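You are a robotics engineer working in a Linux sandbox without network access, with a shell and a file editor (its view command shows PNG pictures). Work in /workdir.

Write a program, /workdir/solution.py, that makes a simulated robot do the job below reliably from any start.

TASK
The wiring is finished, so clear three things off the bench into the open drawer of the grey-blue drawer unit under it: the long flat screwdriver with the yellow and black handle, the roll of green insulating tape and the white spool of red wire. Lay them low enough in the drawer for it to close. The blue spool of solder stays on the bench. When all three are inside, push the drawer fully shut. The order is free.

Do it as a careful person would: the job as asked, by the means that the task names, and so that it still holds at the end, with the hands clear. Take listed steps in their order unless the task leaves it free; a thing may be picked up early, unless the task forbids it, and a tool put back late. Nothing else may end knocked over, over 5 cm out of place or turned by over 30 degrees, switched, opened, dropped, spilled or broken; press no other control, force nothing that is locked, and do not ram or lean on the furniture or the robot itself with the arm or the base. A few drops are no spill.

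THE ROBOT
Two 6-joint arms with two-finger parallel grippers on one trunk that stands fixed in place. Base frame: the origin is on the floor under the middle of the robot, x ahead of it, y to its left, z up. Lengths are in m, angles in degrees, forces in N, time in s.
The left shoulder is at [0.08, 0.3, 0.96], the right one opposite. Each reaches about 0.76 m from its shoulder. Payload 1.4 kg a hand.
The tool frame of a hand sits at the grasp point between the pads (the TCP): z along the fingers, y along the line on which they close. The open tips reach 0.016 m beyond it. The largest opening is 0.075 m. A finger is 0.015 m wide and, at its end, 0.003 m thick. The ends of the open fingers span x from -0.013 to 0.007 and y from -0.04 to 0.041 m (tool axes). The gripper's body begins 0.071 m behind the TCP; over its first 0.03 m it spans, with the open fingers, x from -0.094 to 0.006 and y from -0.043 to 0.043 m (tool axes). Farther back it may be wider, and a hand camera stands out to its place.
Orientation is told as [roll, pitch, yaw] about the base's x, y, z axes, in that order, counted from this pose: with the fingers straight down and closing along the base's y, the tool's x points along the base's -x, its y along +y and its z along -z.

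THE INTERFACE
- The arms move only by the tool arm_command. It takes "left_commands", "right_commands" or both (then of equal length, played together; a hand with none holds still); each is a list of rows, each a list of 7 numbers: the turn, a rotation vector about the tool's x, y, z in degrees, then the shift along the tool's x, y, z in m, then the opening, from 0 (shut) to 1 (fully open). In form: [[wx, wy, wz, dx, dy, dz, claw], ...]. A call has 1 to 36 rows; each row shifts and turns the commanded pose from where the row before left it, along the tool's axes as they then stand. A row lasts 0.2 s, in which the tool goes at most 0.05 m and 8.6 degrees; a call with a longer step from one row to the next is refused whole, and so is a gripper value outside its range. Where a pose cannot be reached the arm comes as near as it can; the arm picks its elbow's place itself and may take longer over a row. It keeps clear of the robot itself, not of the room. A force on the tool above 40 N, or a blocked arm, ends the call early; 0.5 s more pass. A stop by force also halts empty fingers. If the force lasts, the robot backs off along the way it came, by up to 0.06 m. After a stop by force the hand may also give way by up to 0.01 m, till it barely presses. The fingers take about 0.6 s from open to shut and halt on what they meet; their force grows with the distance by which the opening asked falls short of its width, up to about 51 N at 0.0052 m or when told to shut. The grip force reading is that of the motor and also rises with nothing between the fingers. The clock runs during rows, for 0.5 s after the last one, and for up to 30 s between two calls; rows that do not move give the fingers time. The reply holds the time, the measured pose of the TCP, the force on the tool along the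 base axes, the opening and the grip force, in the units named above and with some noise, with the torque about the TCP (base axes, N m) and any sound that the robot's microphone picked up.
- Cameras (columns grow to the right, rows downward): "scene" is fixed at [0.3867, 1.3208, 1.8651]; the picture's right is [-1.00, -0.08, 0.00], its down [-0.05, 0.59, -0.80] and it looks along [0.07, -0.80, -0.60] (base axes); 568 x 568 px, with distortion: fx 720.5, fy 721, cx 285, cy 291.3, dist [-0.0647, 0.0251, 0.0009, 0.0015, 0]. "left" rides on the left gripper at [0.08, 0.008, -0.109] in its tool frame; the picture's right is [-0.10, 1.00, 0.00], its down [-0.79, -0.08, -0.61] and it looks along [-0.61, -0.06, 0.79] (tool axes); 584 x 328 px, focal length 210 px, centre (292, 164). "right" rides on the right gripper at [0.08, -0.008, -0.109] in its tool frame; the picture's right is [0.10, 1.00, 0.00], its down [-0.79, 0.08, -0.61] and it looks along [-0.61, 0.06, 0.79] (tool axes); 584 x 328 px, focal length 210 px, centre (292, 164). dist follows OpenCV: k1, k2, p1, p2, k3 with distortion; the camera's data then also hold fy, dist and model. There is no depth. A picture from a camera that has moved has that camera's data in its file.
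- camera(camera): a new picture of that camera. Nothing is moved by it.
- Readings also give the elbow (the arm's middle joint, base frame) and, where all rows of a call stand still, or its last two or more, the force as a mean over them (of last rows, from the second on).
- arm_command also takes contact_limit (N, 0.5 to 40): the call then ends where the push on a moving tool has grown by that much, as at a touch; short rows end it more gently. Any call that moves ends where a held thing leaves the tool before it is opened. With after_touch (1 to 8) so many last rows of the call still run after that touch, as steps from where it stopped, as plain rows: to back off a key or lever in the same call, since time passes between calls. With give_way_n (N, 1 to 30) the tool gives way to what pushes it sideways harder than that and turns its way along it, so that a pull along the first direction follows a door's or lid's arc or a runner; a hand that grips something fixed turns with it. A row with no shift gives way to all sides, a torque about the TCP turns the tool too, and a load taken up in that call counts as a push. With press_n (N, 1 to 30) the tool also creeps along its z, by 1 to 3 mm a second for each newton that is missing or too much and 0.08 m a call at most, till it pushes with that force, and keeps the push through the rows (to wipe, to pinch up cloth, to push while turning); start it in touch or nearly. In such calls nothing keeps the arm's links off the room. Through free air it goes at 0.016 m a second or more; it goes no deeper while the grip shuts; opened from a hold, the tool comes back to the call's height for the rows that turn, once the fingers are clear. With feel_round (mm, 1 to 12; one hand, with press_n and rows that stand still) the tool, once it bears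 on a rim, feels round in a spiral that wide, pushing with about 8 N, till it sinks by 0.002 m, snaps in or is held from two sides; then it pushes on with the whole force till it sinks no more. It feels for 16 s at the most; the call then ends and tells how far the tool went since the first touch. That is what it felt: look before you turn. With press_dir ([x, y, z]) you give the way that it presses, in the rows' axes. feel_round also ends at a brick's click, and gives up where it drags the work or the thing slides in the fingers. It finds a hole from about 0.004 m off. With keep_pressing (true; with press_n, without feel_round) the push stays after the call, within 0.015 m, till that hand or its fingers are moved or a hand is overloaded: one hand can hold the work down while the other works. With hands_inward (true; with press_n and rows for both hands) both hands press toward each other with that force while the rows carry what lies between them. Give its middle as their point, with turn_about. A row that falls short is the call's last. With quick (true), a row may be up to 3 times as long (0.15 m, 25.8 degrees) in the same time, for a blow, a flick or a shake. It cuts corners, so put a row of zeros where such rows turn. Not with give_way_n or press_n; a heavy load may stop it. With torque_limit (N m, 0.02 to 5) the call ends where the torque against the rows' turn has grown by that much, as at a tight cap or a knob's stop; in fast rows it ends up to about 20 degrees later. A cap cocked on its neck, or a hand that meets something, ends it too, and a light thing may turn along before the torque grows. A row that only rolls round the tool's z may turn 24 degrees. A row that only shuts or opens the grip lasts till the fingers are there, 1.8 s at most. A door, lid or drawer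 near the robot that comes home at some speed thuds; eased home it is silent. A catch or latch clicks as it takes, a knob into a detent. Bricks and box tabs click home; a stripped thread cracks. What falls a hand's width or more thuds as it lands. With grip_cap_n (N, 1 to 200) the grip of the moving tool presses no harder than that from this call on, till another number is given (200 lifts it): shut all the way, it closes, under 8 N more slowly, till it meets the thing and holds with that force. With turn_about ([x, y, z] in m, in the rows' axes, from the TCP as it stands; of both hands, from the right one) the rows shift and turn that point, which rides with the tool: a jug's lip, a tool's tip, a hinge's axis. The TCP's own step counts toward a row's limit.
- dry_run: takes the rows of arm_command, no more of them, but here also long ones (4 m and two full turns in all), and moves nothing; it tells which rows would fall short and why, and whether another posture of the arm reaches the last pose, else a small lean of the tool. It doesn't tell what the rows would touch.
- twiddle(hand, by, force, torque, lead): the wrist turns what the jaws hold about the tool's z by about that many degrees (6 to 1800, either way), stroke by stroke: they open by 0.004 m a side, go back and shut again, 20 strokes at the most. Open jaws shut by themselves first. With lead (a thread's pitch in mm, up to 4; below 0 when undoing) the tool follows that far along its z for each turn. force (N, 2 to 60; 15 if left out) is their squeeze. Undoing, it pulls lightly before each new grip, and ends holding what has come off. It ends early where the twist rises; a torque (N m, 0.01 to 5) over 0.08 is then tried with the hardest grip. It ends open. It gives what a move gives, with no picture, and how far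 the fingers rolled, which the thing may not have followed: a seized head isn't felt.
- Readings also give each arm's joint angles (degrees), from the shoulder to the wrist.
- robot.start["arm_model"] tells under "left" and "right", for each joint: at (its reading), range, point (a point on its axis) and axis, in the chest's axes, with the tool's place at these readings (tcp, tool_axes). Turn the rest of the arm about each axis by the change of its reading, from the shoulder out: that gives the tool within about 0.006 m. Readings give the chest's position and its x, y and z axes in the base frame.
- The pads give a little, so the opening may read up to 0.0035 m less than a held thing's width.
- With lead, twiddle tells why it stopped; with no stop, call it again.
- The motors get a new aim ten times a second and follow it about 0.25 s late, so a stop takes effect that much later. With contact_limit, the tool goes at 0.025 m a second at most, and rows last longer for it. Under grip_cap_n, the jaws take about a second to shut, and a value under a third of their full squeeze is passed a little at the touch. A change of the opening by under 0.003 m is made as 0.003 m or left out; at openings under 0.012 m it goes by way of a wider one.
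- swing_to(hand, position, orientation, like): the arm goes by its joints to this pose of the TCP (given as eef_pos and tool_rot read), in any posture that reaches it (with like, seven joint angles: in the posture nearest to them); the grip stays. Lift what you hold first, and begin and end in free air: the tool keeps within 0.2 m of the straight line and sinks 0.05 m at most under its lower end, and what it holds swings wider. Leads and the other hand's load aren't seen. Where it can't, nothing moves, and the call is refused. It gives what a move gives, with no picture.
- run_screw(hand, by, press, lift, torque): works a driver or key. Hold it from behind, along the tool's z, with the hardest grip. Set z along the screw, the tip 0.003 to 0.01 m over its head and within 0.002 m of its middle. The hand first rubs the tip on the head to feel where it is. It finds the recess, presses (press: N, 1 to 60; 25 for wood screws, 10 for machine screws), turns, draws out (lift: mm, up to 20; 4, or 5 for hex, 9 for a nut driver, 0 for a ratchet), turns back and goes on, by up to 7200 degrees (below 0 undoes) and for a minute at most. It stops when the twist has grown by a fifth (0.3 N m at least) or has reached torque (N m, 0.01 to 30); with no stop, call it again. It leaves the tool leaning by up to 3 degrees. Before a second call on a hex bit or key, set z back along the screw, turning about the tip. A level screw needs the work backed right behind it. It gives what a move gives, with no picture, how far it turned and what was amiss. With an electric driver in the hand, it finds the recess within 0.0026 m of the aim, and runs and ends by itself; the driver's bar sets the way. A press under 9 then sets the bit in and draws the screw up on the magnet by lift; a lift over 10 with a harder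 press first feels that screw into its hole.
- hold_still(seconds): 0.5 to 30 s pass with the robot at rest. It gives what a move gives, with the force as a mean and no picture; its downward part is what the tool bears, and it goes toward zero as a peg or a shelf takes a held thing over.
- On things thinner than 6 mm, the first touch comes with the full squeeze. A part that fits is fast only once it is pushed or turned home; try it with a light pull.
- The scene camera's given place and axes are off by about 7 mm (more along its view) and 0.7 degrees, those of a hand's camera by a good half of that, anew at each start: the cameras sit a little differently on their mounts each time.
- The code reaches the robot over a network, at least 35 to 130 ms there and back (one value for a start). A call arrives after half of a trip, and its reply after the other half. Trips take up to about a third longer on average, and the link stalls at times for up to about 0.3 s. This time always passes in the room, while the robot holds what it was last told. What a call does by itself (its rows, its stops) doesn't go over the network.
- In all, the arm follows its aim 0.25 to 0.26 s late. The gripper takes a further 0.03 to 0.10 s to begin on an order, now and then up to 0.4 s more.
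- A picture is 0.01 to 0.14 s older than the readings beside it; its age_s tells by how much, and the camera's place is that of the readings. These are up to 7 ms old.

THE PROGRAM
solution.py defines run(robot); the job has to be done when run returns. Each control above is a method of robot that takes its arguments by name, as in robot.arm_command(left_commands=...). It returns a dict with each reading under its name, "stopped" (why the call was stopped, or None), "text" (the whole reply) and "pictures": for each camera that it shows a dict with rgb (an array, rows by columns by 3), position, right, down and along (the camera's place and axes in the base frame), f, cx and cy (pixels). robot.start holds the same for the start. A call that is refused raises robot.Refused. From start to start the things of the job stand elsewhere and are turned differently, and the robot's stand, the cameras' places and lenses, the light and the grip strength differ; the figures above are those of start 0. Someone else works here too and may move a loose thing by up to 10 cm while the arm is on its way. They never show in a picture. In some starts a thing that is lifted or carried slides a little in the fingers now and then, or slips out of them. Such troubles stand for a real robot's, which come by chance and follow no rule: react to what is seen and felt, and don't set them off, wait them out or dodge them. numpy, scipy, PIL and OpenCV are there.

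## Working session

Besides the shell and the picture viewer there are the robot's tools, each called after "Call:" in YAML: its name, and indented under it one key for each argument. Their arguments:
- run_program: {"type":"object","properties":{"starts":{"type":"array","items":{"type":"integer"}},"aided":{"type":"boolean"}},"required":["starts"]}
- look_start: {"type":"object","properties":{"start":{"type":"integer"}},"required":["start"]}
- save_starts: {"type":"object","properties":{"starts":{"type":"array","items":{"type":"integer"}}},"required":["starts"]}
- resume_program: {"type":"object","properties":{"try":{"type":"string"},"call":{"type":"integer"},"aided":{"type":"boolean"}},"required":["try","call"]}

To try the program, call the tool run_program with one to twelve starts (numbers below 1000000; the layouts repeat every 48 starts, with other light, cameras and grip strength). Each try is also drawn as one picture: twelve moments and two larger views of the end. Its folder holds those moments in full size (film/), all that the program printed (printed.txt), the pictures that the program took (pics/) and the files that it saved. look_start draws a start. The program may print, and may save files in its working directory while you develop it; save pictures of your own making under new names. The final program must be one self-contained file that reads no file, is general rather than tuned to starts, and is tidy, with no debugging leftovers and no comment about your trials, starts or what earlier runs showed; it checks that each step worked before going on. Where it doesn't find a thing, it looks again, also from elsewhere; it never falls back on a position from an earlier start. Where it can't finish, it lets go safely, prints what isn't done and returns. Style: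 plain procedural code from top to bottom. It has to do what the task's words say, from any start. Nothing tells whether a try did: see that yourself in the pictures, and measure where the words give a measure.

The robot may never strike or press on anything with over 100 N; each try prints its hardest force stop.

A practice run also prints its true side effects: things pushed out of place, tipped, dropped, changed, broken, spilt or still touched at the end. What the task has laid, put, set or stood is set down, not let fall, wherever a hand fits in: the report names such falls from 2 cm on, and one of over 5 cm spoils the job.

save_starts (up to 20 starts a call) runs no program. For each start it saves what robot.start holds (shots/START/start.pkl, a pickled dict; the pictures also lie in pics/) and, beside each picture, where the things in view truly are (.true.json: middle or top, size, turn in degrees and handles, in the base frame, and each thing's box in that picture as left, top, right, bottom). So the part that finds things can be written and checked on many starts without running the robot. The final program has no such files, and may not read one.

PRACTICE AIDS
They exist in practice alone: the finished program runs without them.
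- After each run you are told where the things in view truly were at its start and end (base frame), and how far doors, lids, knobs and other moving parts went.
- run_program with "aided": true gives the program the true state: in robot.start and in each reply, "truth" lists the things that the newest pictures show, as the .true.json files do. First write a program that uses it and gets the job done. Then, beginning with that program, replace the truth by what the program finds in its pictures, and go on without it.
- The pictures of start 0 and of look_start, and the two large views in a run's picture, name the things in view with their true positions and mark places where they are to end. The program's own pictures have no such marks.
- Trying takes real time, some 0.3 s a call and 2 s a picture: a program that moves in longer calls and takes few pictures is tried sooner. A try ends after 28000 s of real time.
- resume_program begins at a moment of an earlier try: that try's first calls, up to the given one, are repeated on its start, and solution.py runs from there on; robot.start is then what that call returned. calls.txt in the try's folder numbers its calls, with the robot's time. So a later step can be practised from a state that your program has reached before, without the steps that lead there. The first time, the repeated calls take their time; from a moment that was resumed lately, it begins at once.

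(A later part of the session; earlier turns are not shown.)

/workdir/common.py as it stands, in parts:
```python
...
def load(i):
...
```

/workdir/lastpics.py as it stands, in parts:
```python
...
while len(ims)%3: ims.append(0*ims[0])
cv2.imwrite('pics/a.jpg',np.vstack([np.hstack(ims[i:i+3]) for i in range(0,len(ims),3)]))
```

View /workdir/pics/b.jpg

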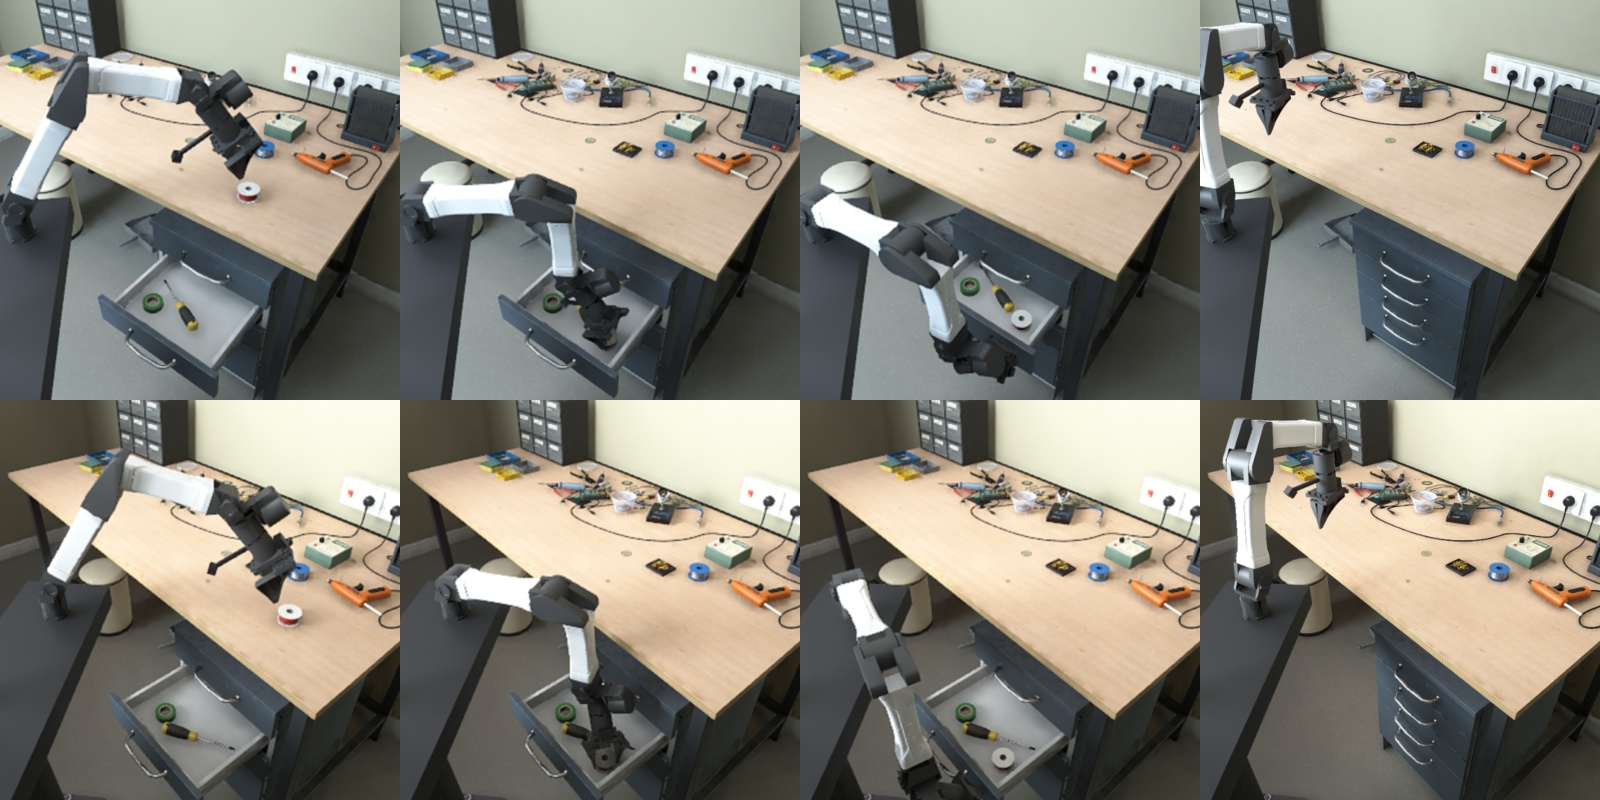

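View /workdir/pics/last049.jpg

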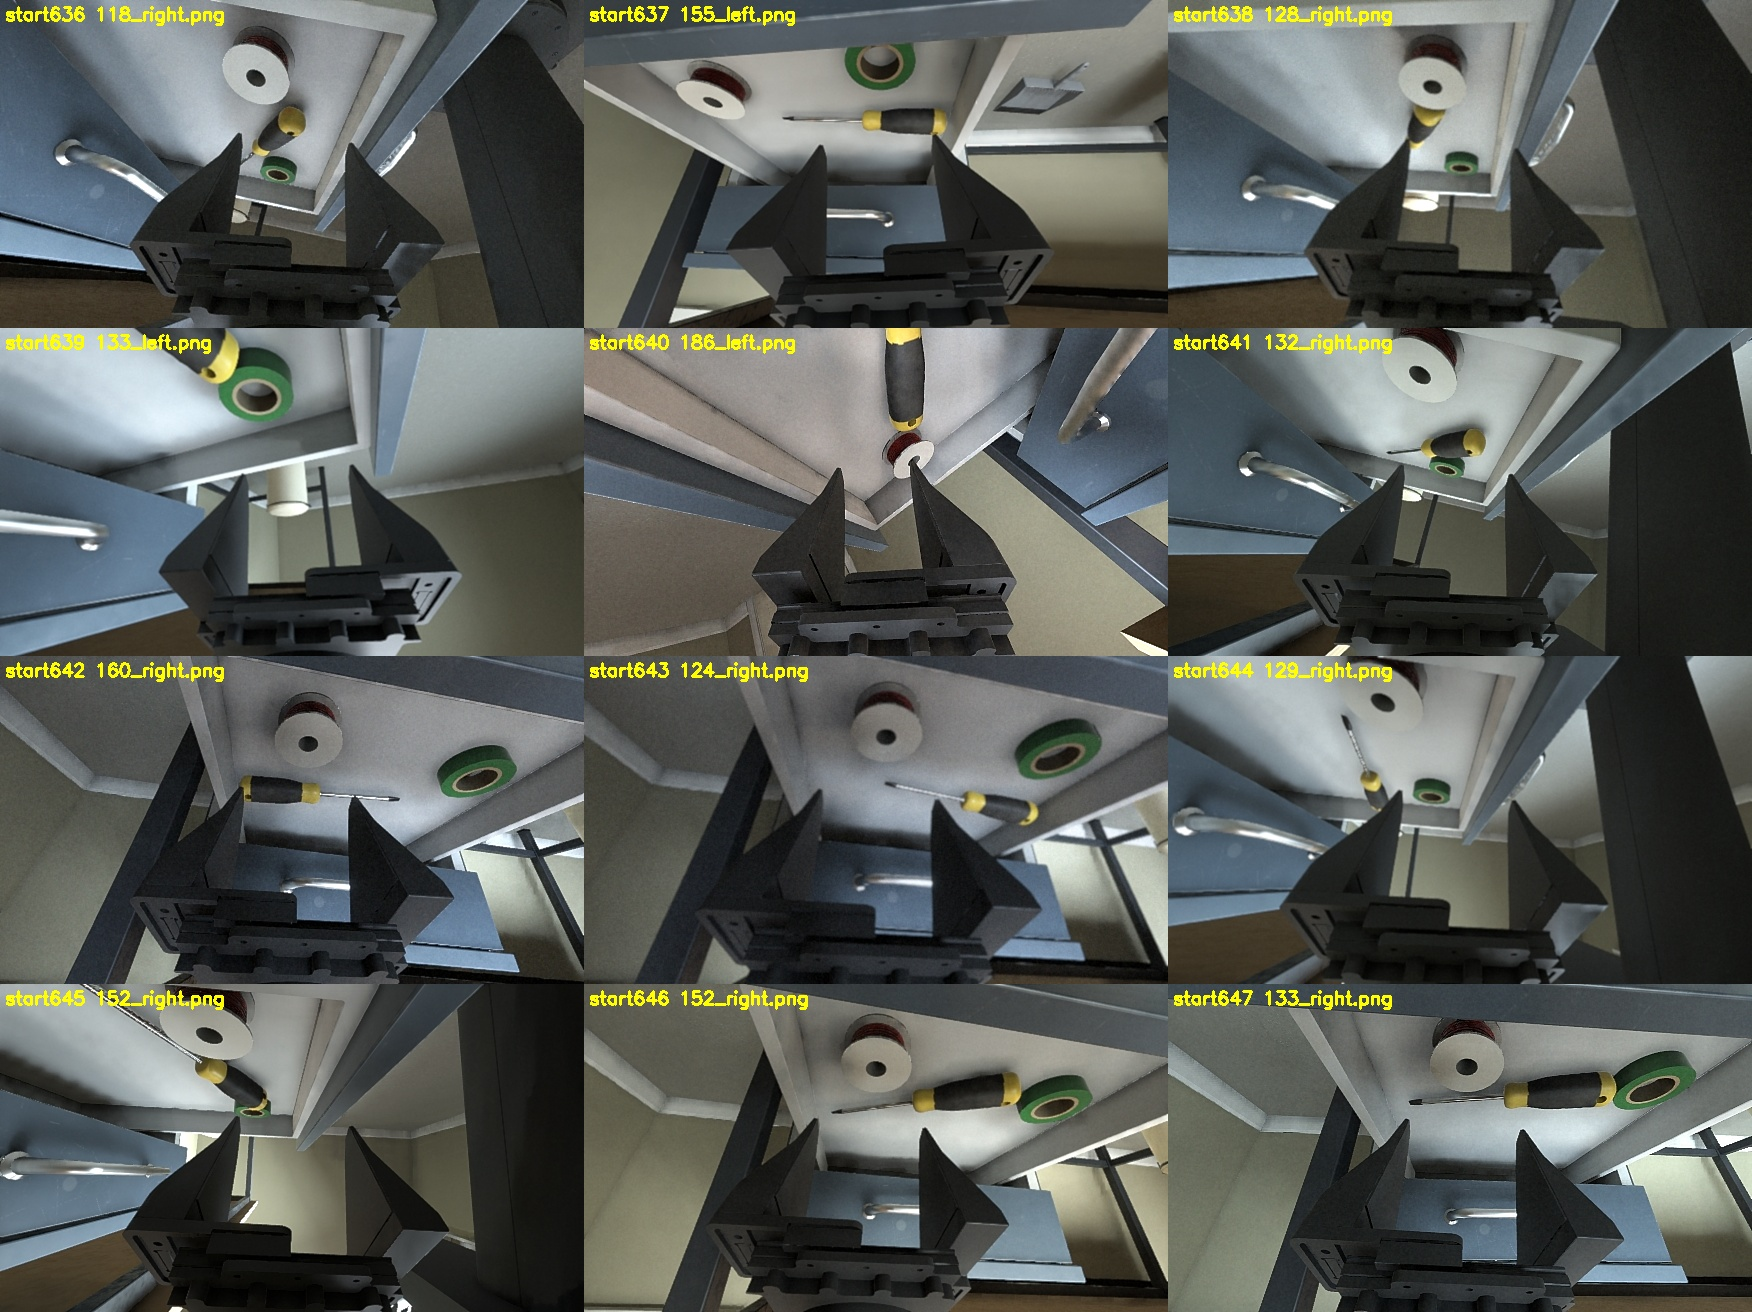

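```bash
cd /workdir && python - <<'E'
import cv2,glob,numpy as np
rows=[]
fs=sorted(glob.glob(f'/workdir/runs/049_start639/film/*.png'))[-4:]
rows.append(np.hstack([cv2.imread(f)[:,120:520] for f in fs]))
fs=sorted(glob.glob(f'/workdir/runs/049_start640/film/*.png'))
for k in (0,4,8): rows.append(np.hstack([cv2.imread(f)[:,120:520] for f in fs[k:k+4]]))
cv2.imwrite('/workdir/pics/b.jpg',np.vstack(rows))
E
ls runs/049_start640/film; python - <<'E'
import glob,json
for f in sorted(glob.glob('/workdir/runs/049_start640/pics/*.json')):
    d=json.load(open(f)); print(f.split('/')[-1][:-5], [round(x,2) for x in d['position']], end='; ')
E
```

```text
00_0s.png
01_17s.png
02_45s.png
03_66s.png
04_86s.png
05_106s.png
06_132s.png
07_160s.png
08_198s.png
09_239s.png
10_281s.png
11_313s.png
000_left [0.32, 0.31, 0.99]; 000_right [0.32, -0.31, 0.99]; 000_scene [0.14, -1.04, 1.51]; 005_left [0.31, 0.25, 1.16]; 007_left [0.23, 0.21, 1.08]; 011_right [0.3, -0.26, 1.17]; 014_right [0.23, -0.21, 1.08]; 016_scene [0.14, -1.04, 1.51]; 019_right [0.52, -0.09, 1.04]; 021_right [0.58, -0.06, 1.0]; 023_right [0.54, -0.07, 1.03]; 026_right [0.54, -0.03, 1.01]; 030_right [0.59, -0.01, 0.96]; 039_right [0.44, -0.06, 1.01]; 042_right [0.52, -0.04, 1.02]; 044_right [0.58, -0.02, 0.97]; 052_right [0.43, -0.07, 1.02]; 055_right [0.51, -0.05, 1.03]; 057_right [0.56, -0.03, 0.99]; 065_right [0.45, -0.07, 1.03]; 068_right [0.4, -0.33, 1.04]; 071_right [0.42, -0.32, 0.98]; 073_right [0.43, -0.32, 0.94]; 094_right [0.45, -0.34, 0.65]; 096_right [0.41, -0.34, 0.69]; 102_left [0.56, 0.12, 1.01]; 104_left [0.57, 0.15, 1.01]; 106_left [0.62, 0.15, 0.97]; 113_left [0.48, 0.16, 1.02]; 116_left [0.45, 0.26, 1.01]; 119_left [0.48, 0.25, 0.96]; 121_left [0.49, 0.25, 0.93]; 140_left [0.43, 0.11, 0.63]; 142_left [0.4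, 0.11, 0.66]; 146_left [0.54, 0.19, 0.99]; 148_left [0.57, 0.18, 0.94]; 150_left [0.59, 0.16, 0.92]; 157_left [0.5, 0.41, 1.01]; 159_left [0.53, 0.28, 1.03]; 162_left [0.55, 0.26, 0.96]; 164_left [0.55, 0.25, 0.94]; 166_left [0.55, 0.25, 0.94]; 184_left [0.47, 0.0, 0.64]; 186_left [0.41, -0.01, 0.67]; 
```

View /workdir/pics/b.jpg

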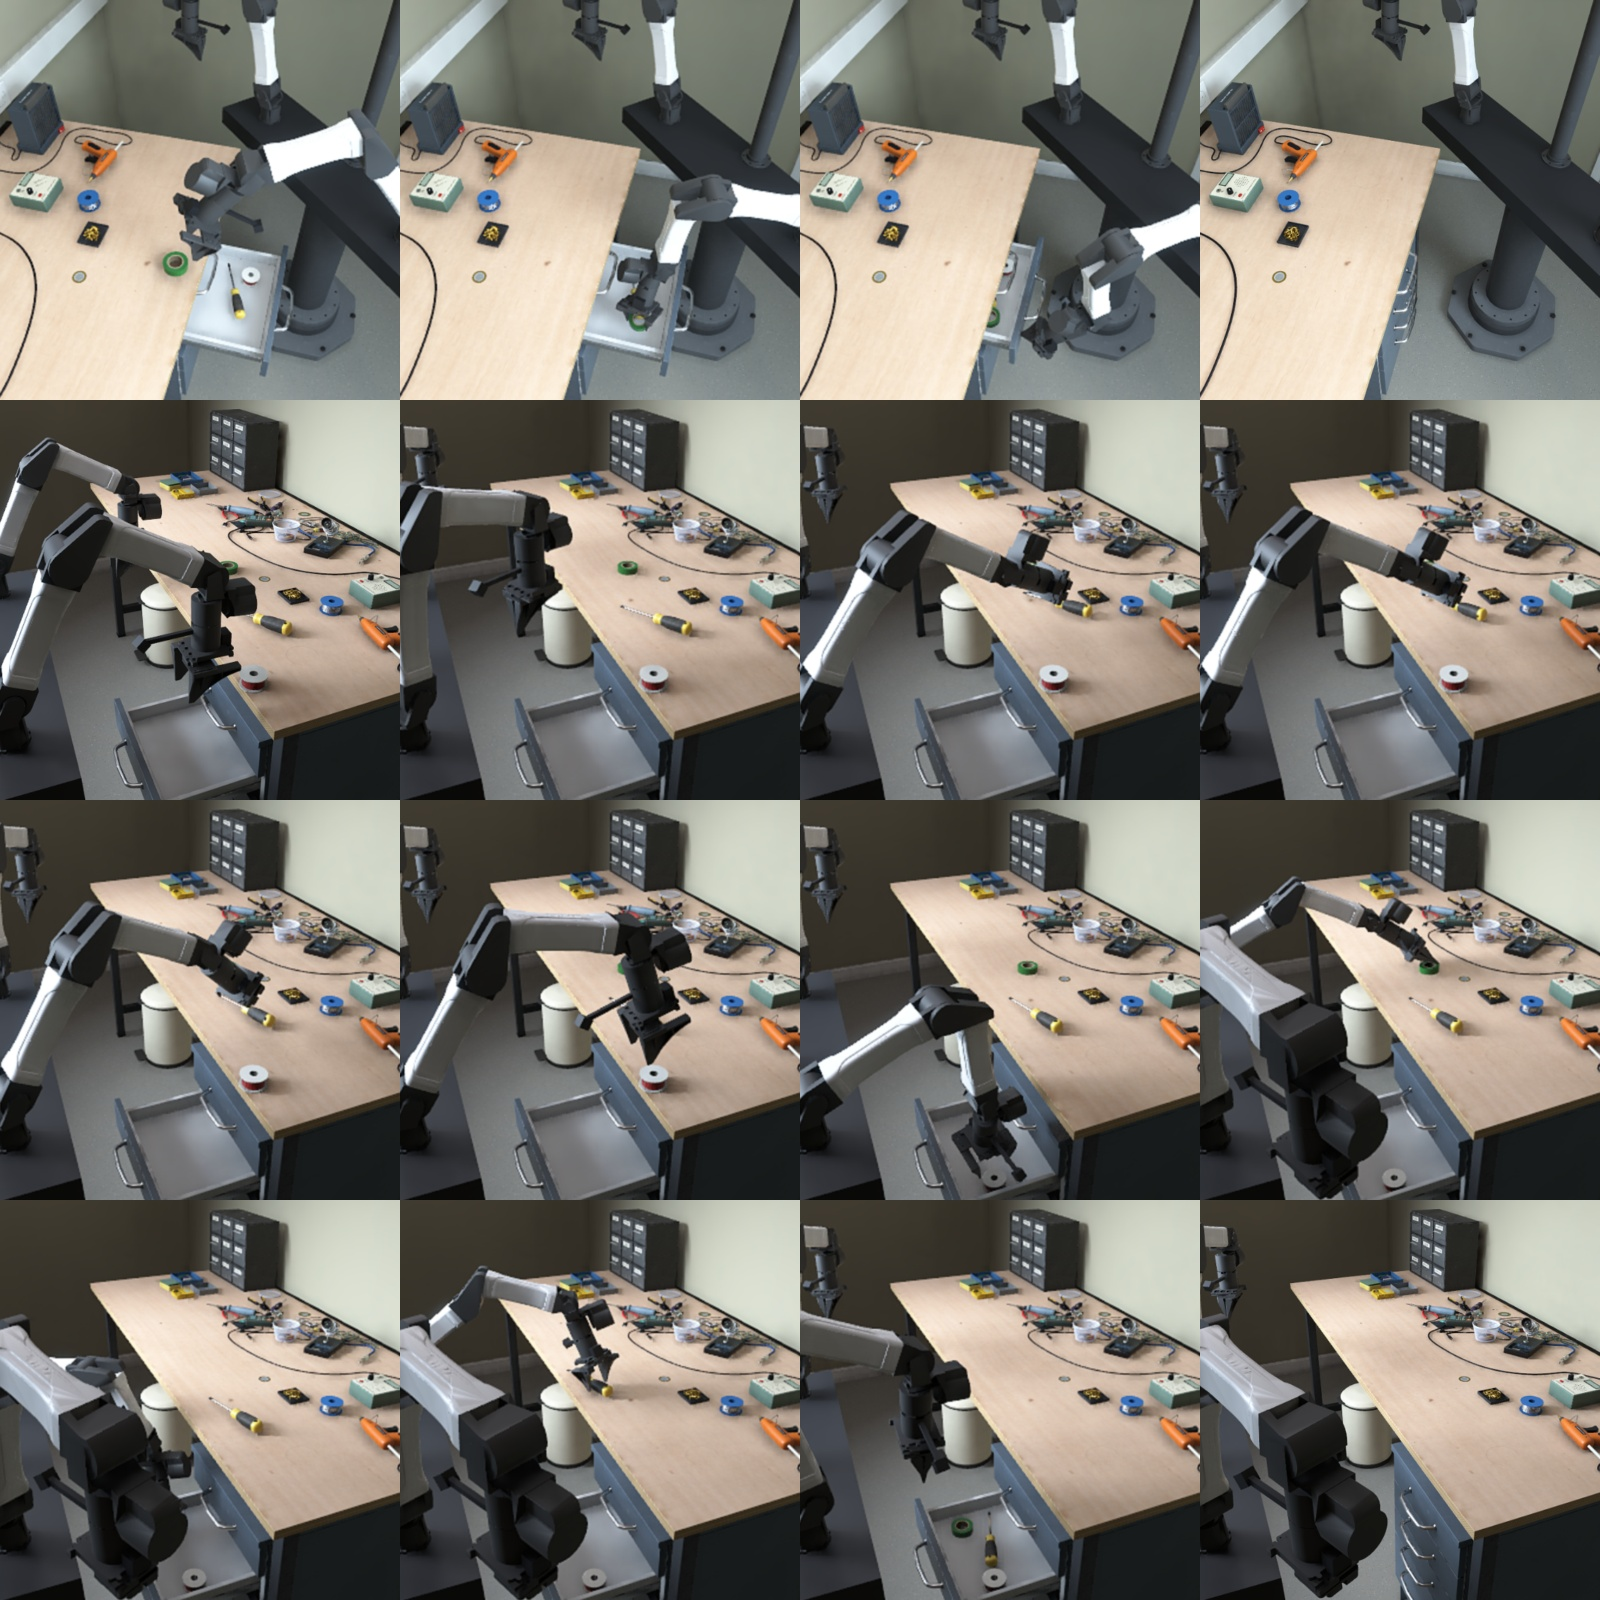

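```bash
cd /workdir && cat > retr.py <<'E'
import glob,json,numpy as np
for d in sorted(glob.glob('runs/04[6-9]_start*')):
    P=[]
    for f in sorted(glob.glob(d+'/pics/*.json')):
        n,c=f.split('/')[-1][:-5].split('_'); j=json.load(open(f))
        if int(n)>17: P.append((int(n),c,np.array(j['position']),np.array(j['along'])))
    low=[p[0] for p in P if p[2][2]<.85]; sc=[p[0] for p in P if p[1]=='scene']
    back=[]
    for i,p in enumerate(P):
        if p[1]=='scene' or p[2][2]<.85: continue
        for k in (3,4):
            if i>=k and P[i-k][1]==p[1] and all(q[1]==p[1] and q[2][2]>.85 for q in P[i-k:i]) and np.linalg.norm(P[i-k][2]-p[2])<.045 and P[i-k][3]@p[3]>.99 and p[0]-P[i-1][0]>=4:
                back.append((P[i-k][0],P[i-1][0],p[0]));break
    if len(low)!=6 or sc or back: print(d,'drawer pics',low,'scene',sc,'back',back)
E
python retr.py
```

```text
runs/046_start600 drawer pics [45, 48, 77, 79, 136, 138] scene [] back [(98, 103, 108)]
runs/046_start602 drawer pics [59, 65, 68, 70, 72, 78, 83, 85, 88, 90, 111, 114, 142, 144, 187, 189] scene [44] back [(21, 28, 41), (149, 153, 158)]
runs/046_start608 drawer pics [82, 85, 131, 133, 177, 179] scene [] back [(39, 44, 51)]
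runs/047_start615 drawer pics [71, 74, 105, 107, 149, 151] scene [] back [(31, 36, 43)]
runs/047_start616 drawer pics [61, 64, 95, 97, 160, 162] scene [] back [(119, 125, 130)]
runs/047_start623 drawer pics [94, 96, 130, 132, 172, 174] scene [] back [(35, 46, 50), (43, 50, 59)]
runs/048_start626 drawer pics [76, 78, 111, 113, 141, 143] scene [] back [(31, 36, 44)]
runs/048_start632 drawer pics [59, 61, 94, 96, 140, 142] scene [] back [(23, 29, 33)]
runs/048_start634 drawer pics [99, 101, 131, 133, 177, 179] scene [] back [(43, 48, 56), (56, 61, 68)]
runs/049_start637 drawer pics [64, 66, 93, 95, 153, 155] scene [] back [(23, 30, 34)]
runs/049_start640 drawer pics [94, 96, 140, 142, 184, 186] scene [] back [(39, 44, 52), (52, 57, 65)]
runs/049_start642 drawer pics [86, 88, 126, 128, 158, 160] scene [] back [(44, 49, 56)]
runs/049_start645 drawer pics [52, 58, 60, 62, 64, 85, 87, 117, 119, 150, 152] scene [39] back [(19, 26, 36)]
```

```bash
cd /workdir && cat > multi.py <<'E'
import sys,cv2,numpy as np,glob
rows=[]
for a in sys.argv[1:]:
    s,ks=a.split(':'); d=glob.glob(f'runs/04[6-9]_start{s}')[0]; ims=[]
    for k in ks.split(','):
        f=glob.glob(f'{d}/pics/{int(k):03d}_*.png')[0];im=cv2.imread(f)
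        im=cv2.convertScaleAbs(im,alpha=np.clip(190/(np.percentile(im,97)+1),1,3))
        if im.shape[0]>400: im=cv2.resize(im,(328,328));im=cv2.copyMakeBorder(im,0,0,128,128,0)
        im=cv2.resize(im,(390,219),interpolation=cv2.INTER_AREA)
        cv2.putText(im,s+' '+f.split('/')[-1],(5,16),0,.5,(0,255,255),1);ims.append(im)
    while len(ims)<4: ims.append(0*ims[0])
    rows.append(np.hstack(ims))
cv2.imwrite('pics/a.jpg',np.vstack(rows))
E
for s in 046_start600 046_start602 047_start616 048_start632 049_start637 049_start645; do echo $s $(ls runs/$s/pics/*.png | sed 's/.*\///;s/_.*//' | tr '\n' ' '); done
python multi.py 600:98,103,108 602:28,41,44,59 602:72,85,88,90 602:149,153,158 616:119,125,130 632:23,29,33 637:23,30,34 645:26,36,39,52
```

```text
046_start600 000 000 000 005 007 011 014 016 019 021 023 025 045 048 052 054 056 077 079 084 088 095 098 101 103 108 110 112 114 136 138
046_start602 000 000 000 005 007 011 014 016 019 021 024 026 028 041 044 047 049 053 059 065 068 070 072 078 083 085 088 090 111 114 117 121 123 142 144 149 151 153 158 160 163 165 167 187 189
047_start616 000 000 000 005 007 011 014 016 019 021 023 031 034 037 039 061 064 069 072 074 095 097 103 107 116 119 123 125 130 132 135 137 139 160 162
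048_start632 000 000 000 005 007 011 014 016 019 021 023 025 029 033 035 037 059 061 067 071 073 094 096 101 106 113 116 118 120 140 142
049_start637 000 000 000 005 007 011 014 016 019 021 023 027 030 034 037 064 066 072 075 077 093 095 101 105 113 116 119 121 124 127 129 131 153 155
049_start645 000 000 000 005 007 011 014 016 019 021 023 026 036 039 042 044 048 052 058 060 062 064 085 087 093 095 097 117 119 125 129 131 150 152
```

View /workdir/pics/a.jpg

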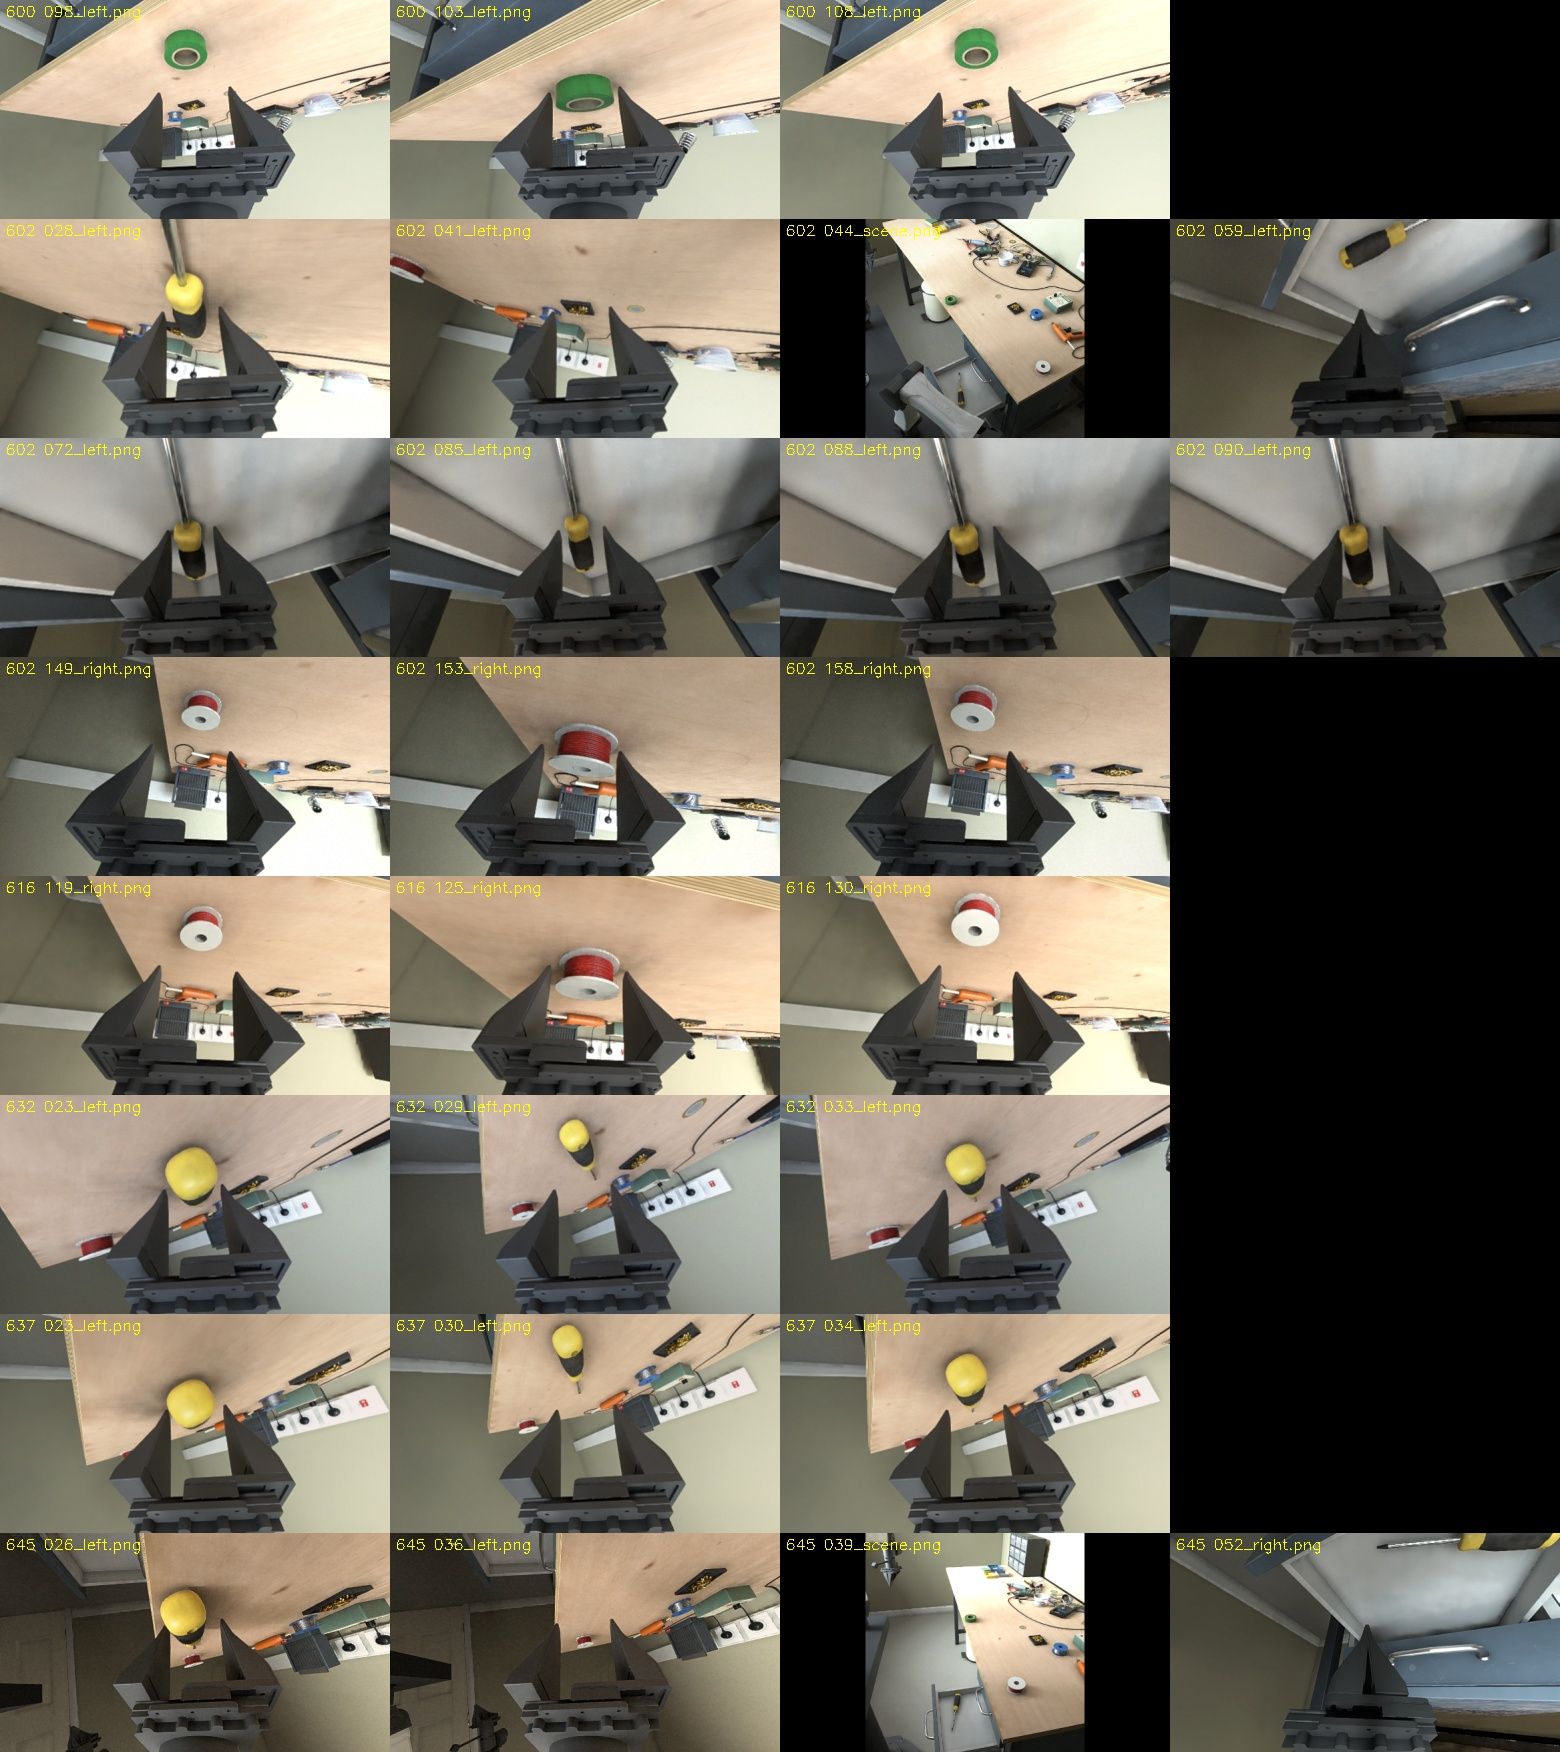

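```bash
cd /workdir && python multi.py 608:39,44,51 615:31,36,43 623:35,46,50,59 626:31,36,44 634:43,48,56,68 642:44,49,56; cmp main.py solution.py && cmp solution.py runs/049_start647/solution.py && echo same; grep -nE "^\s*(import|from) |print\(" solution.py
```

```text
same
10:import itertools
11:from collections import Counter
13:import cv2
14:import numpy as np
15:from scipy.spatial.transform import Rotation as Rot
1160:        print('Not done: the drawer was not found, so nothing was moved.')
1180:        print('Not done: the drawer stays open. Not lying low in it: the ' + ' and the '.join(missing) + '.')
1182:        print('Not done: all three things are in the drawer, but it did not shut fully.')
```

View /workdir/pics/a.jpg

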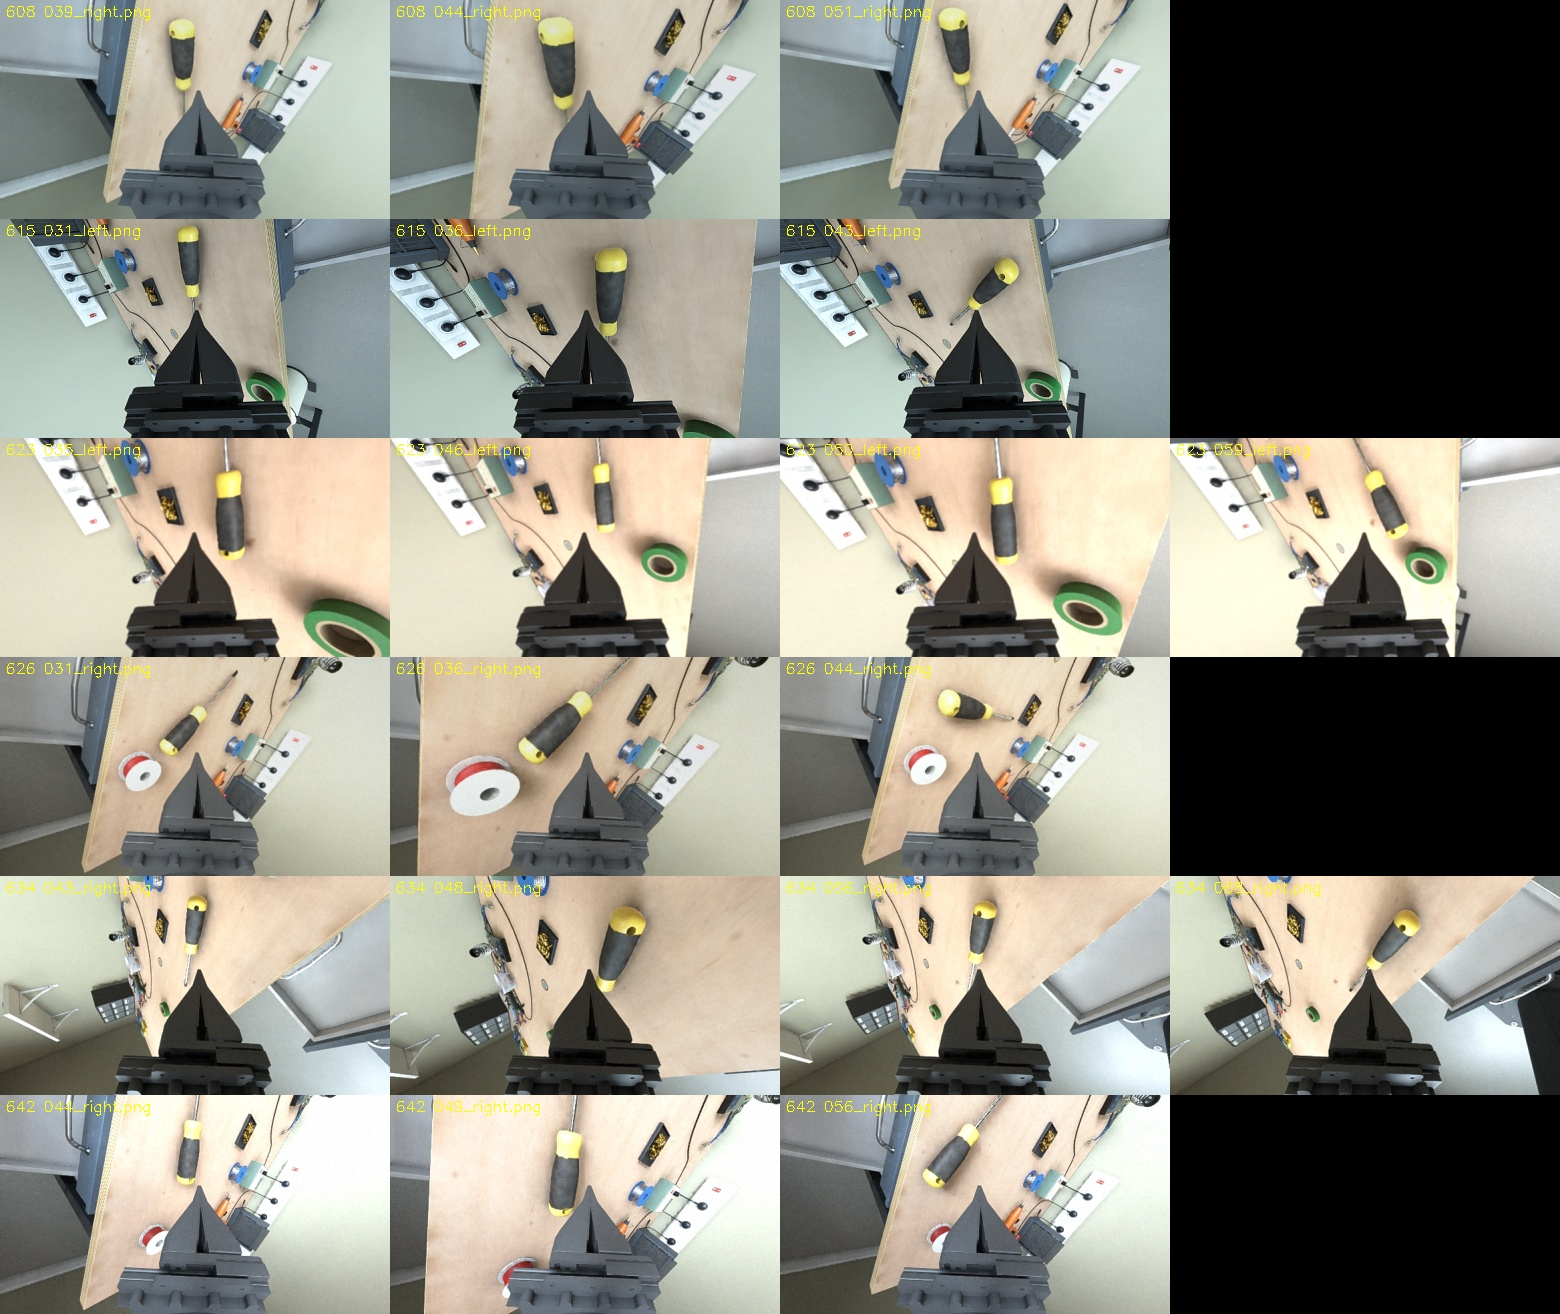

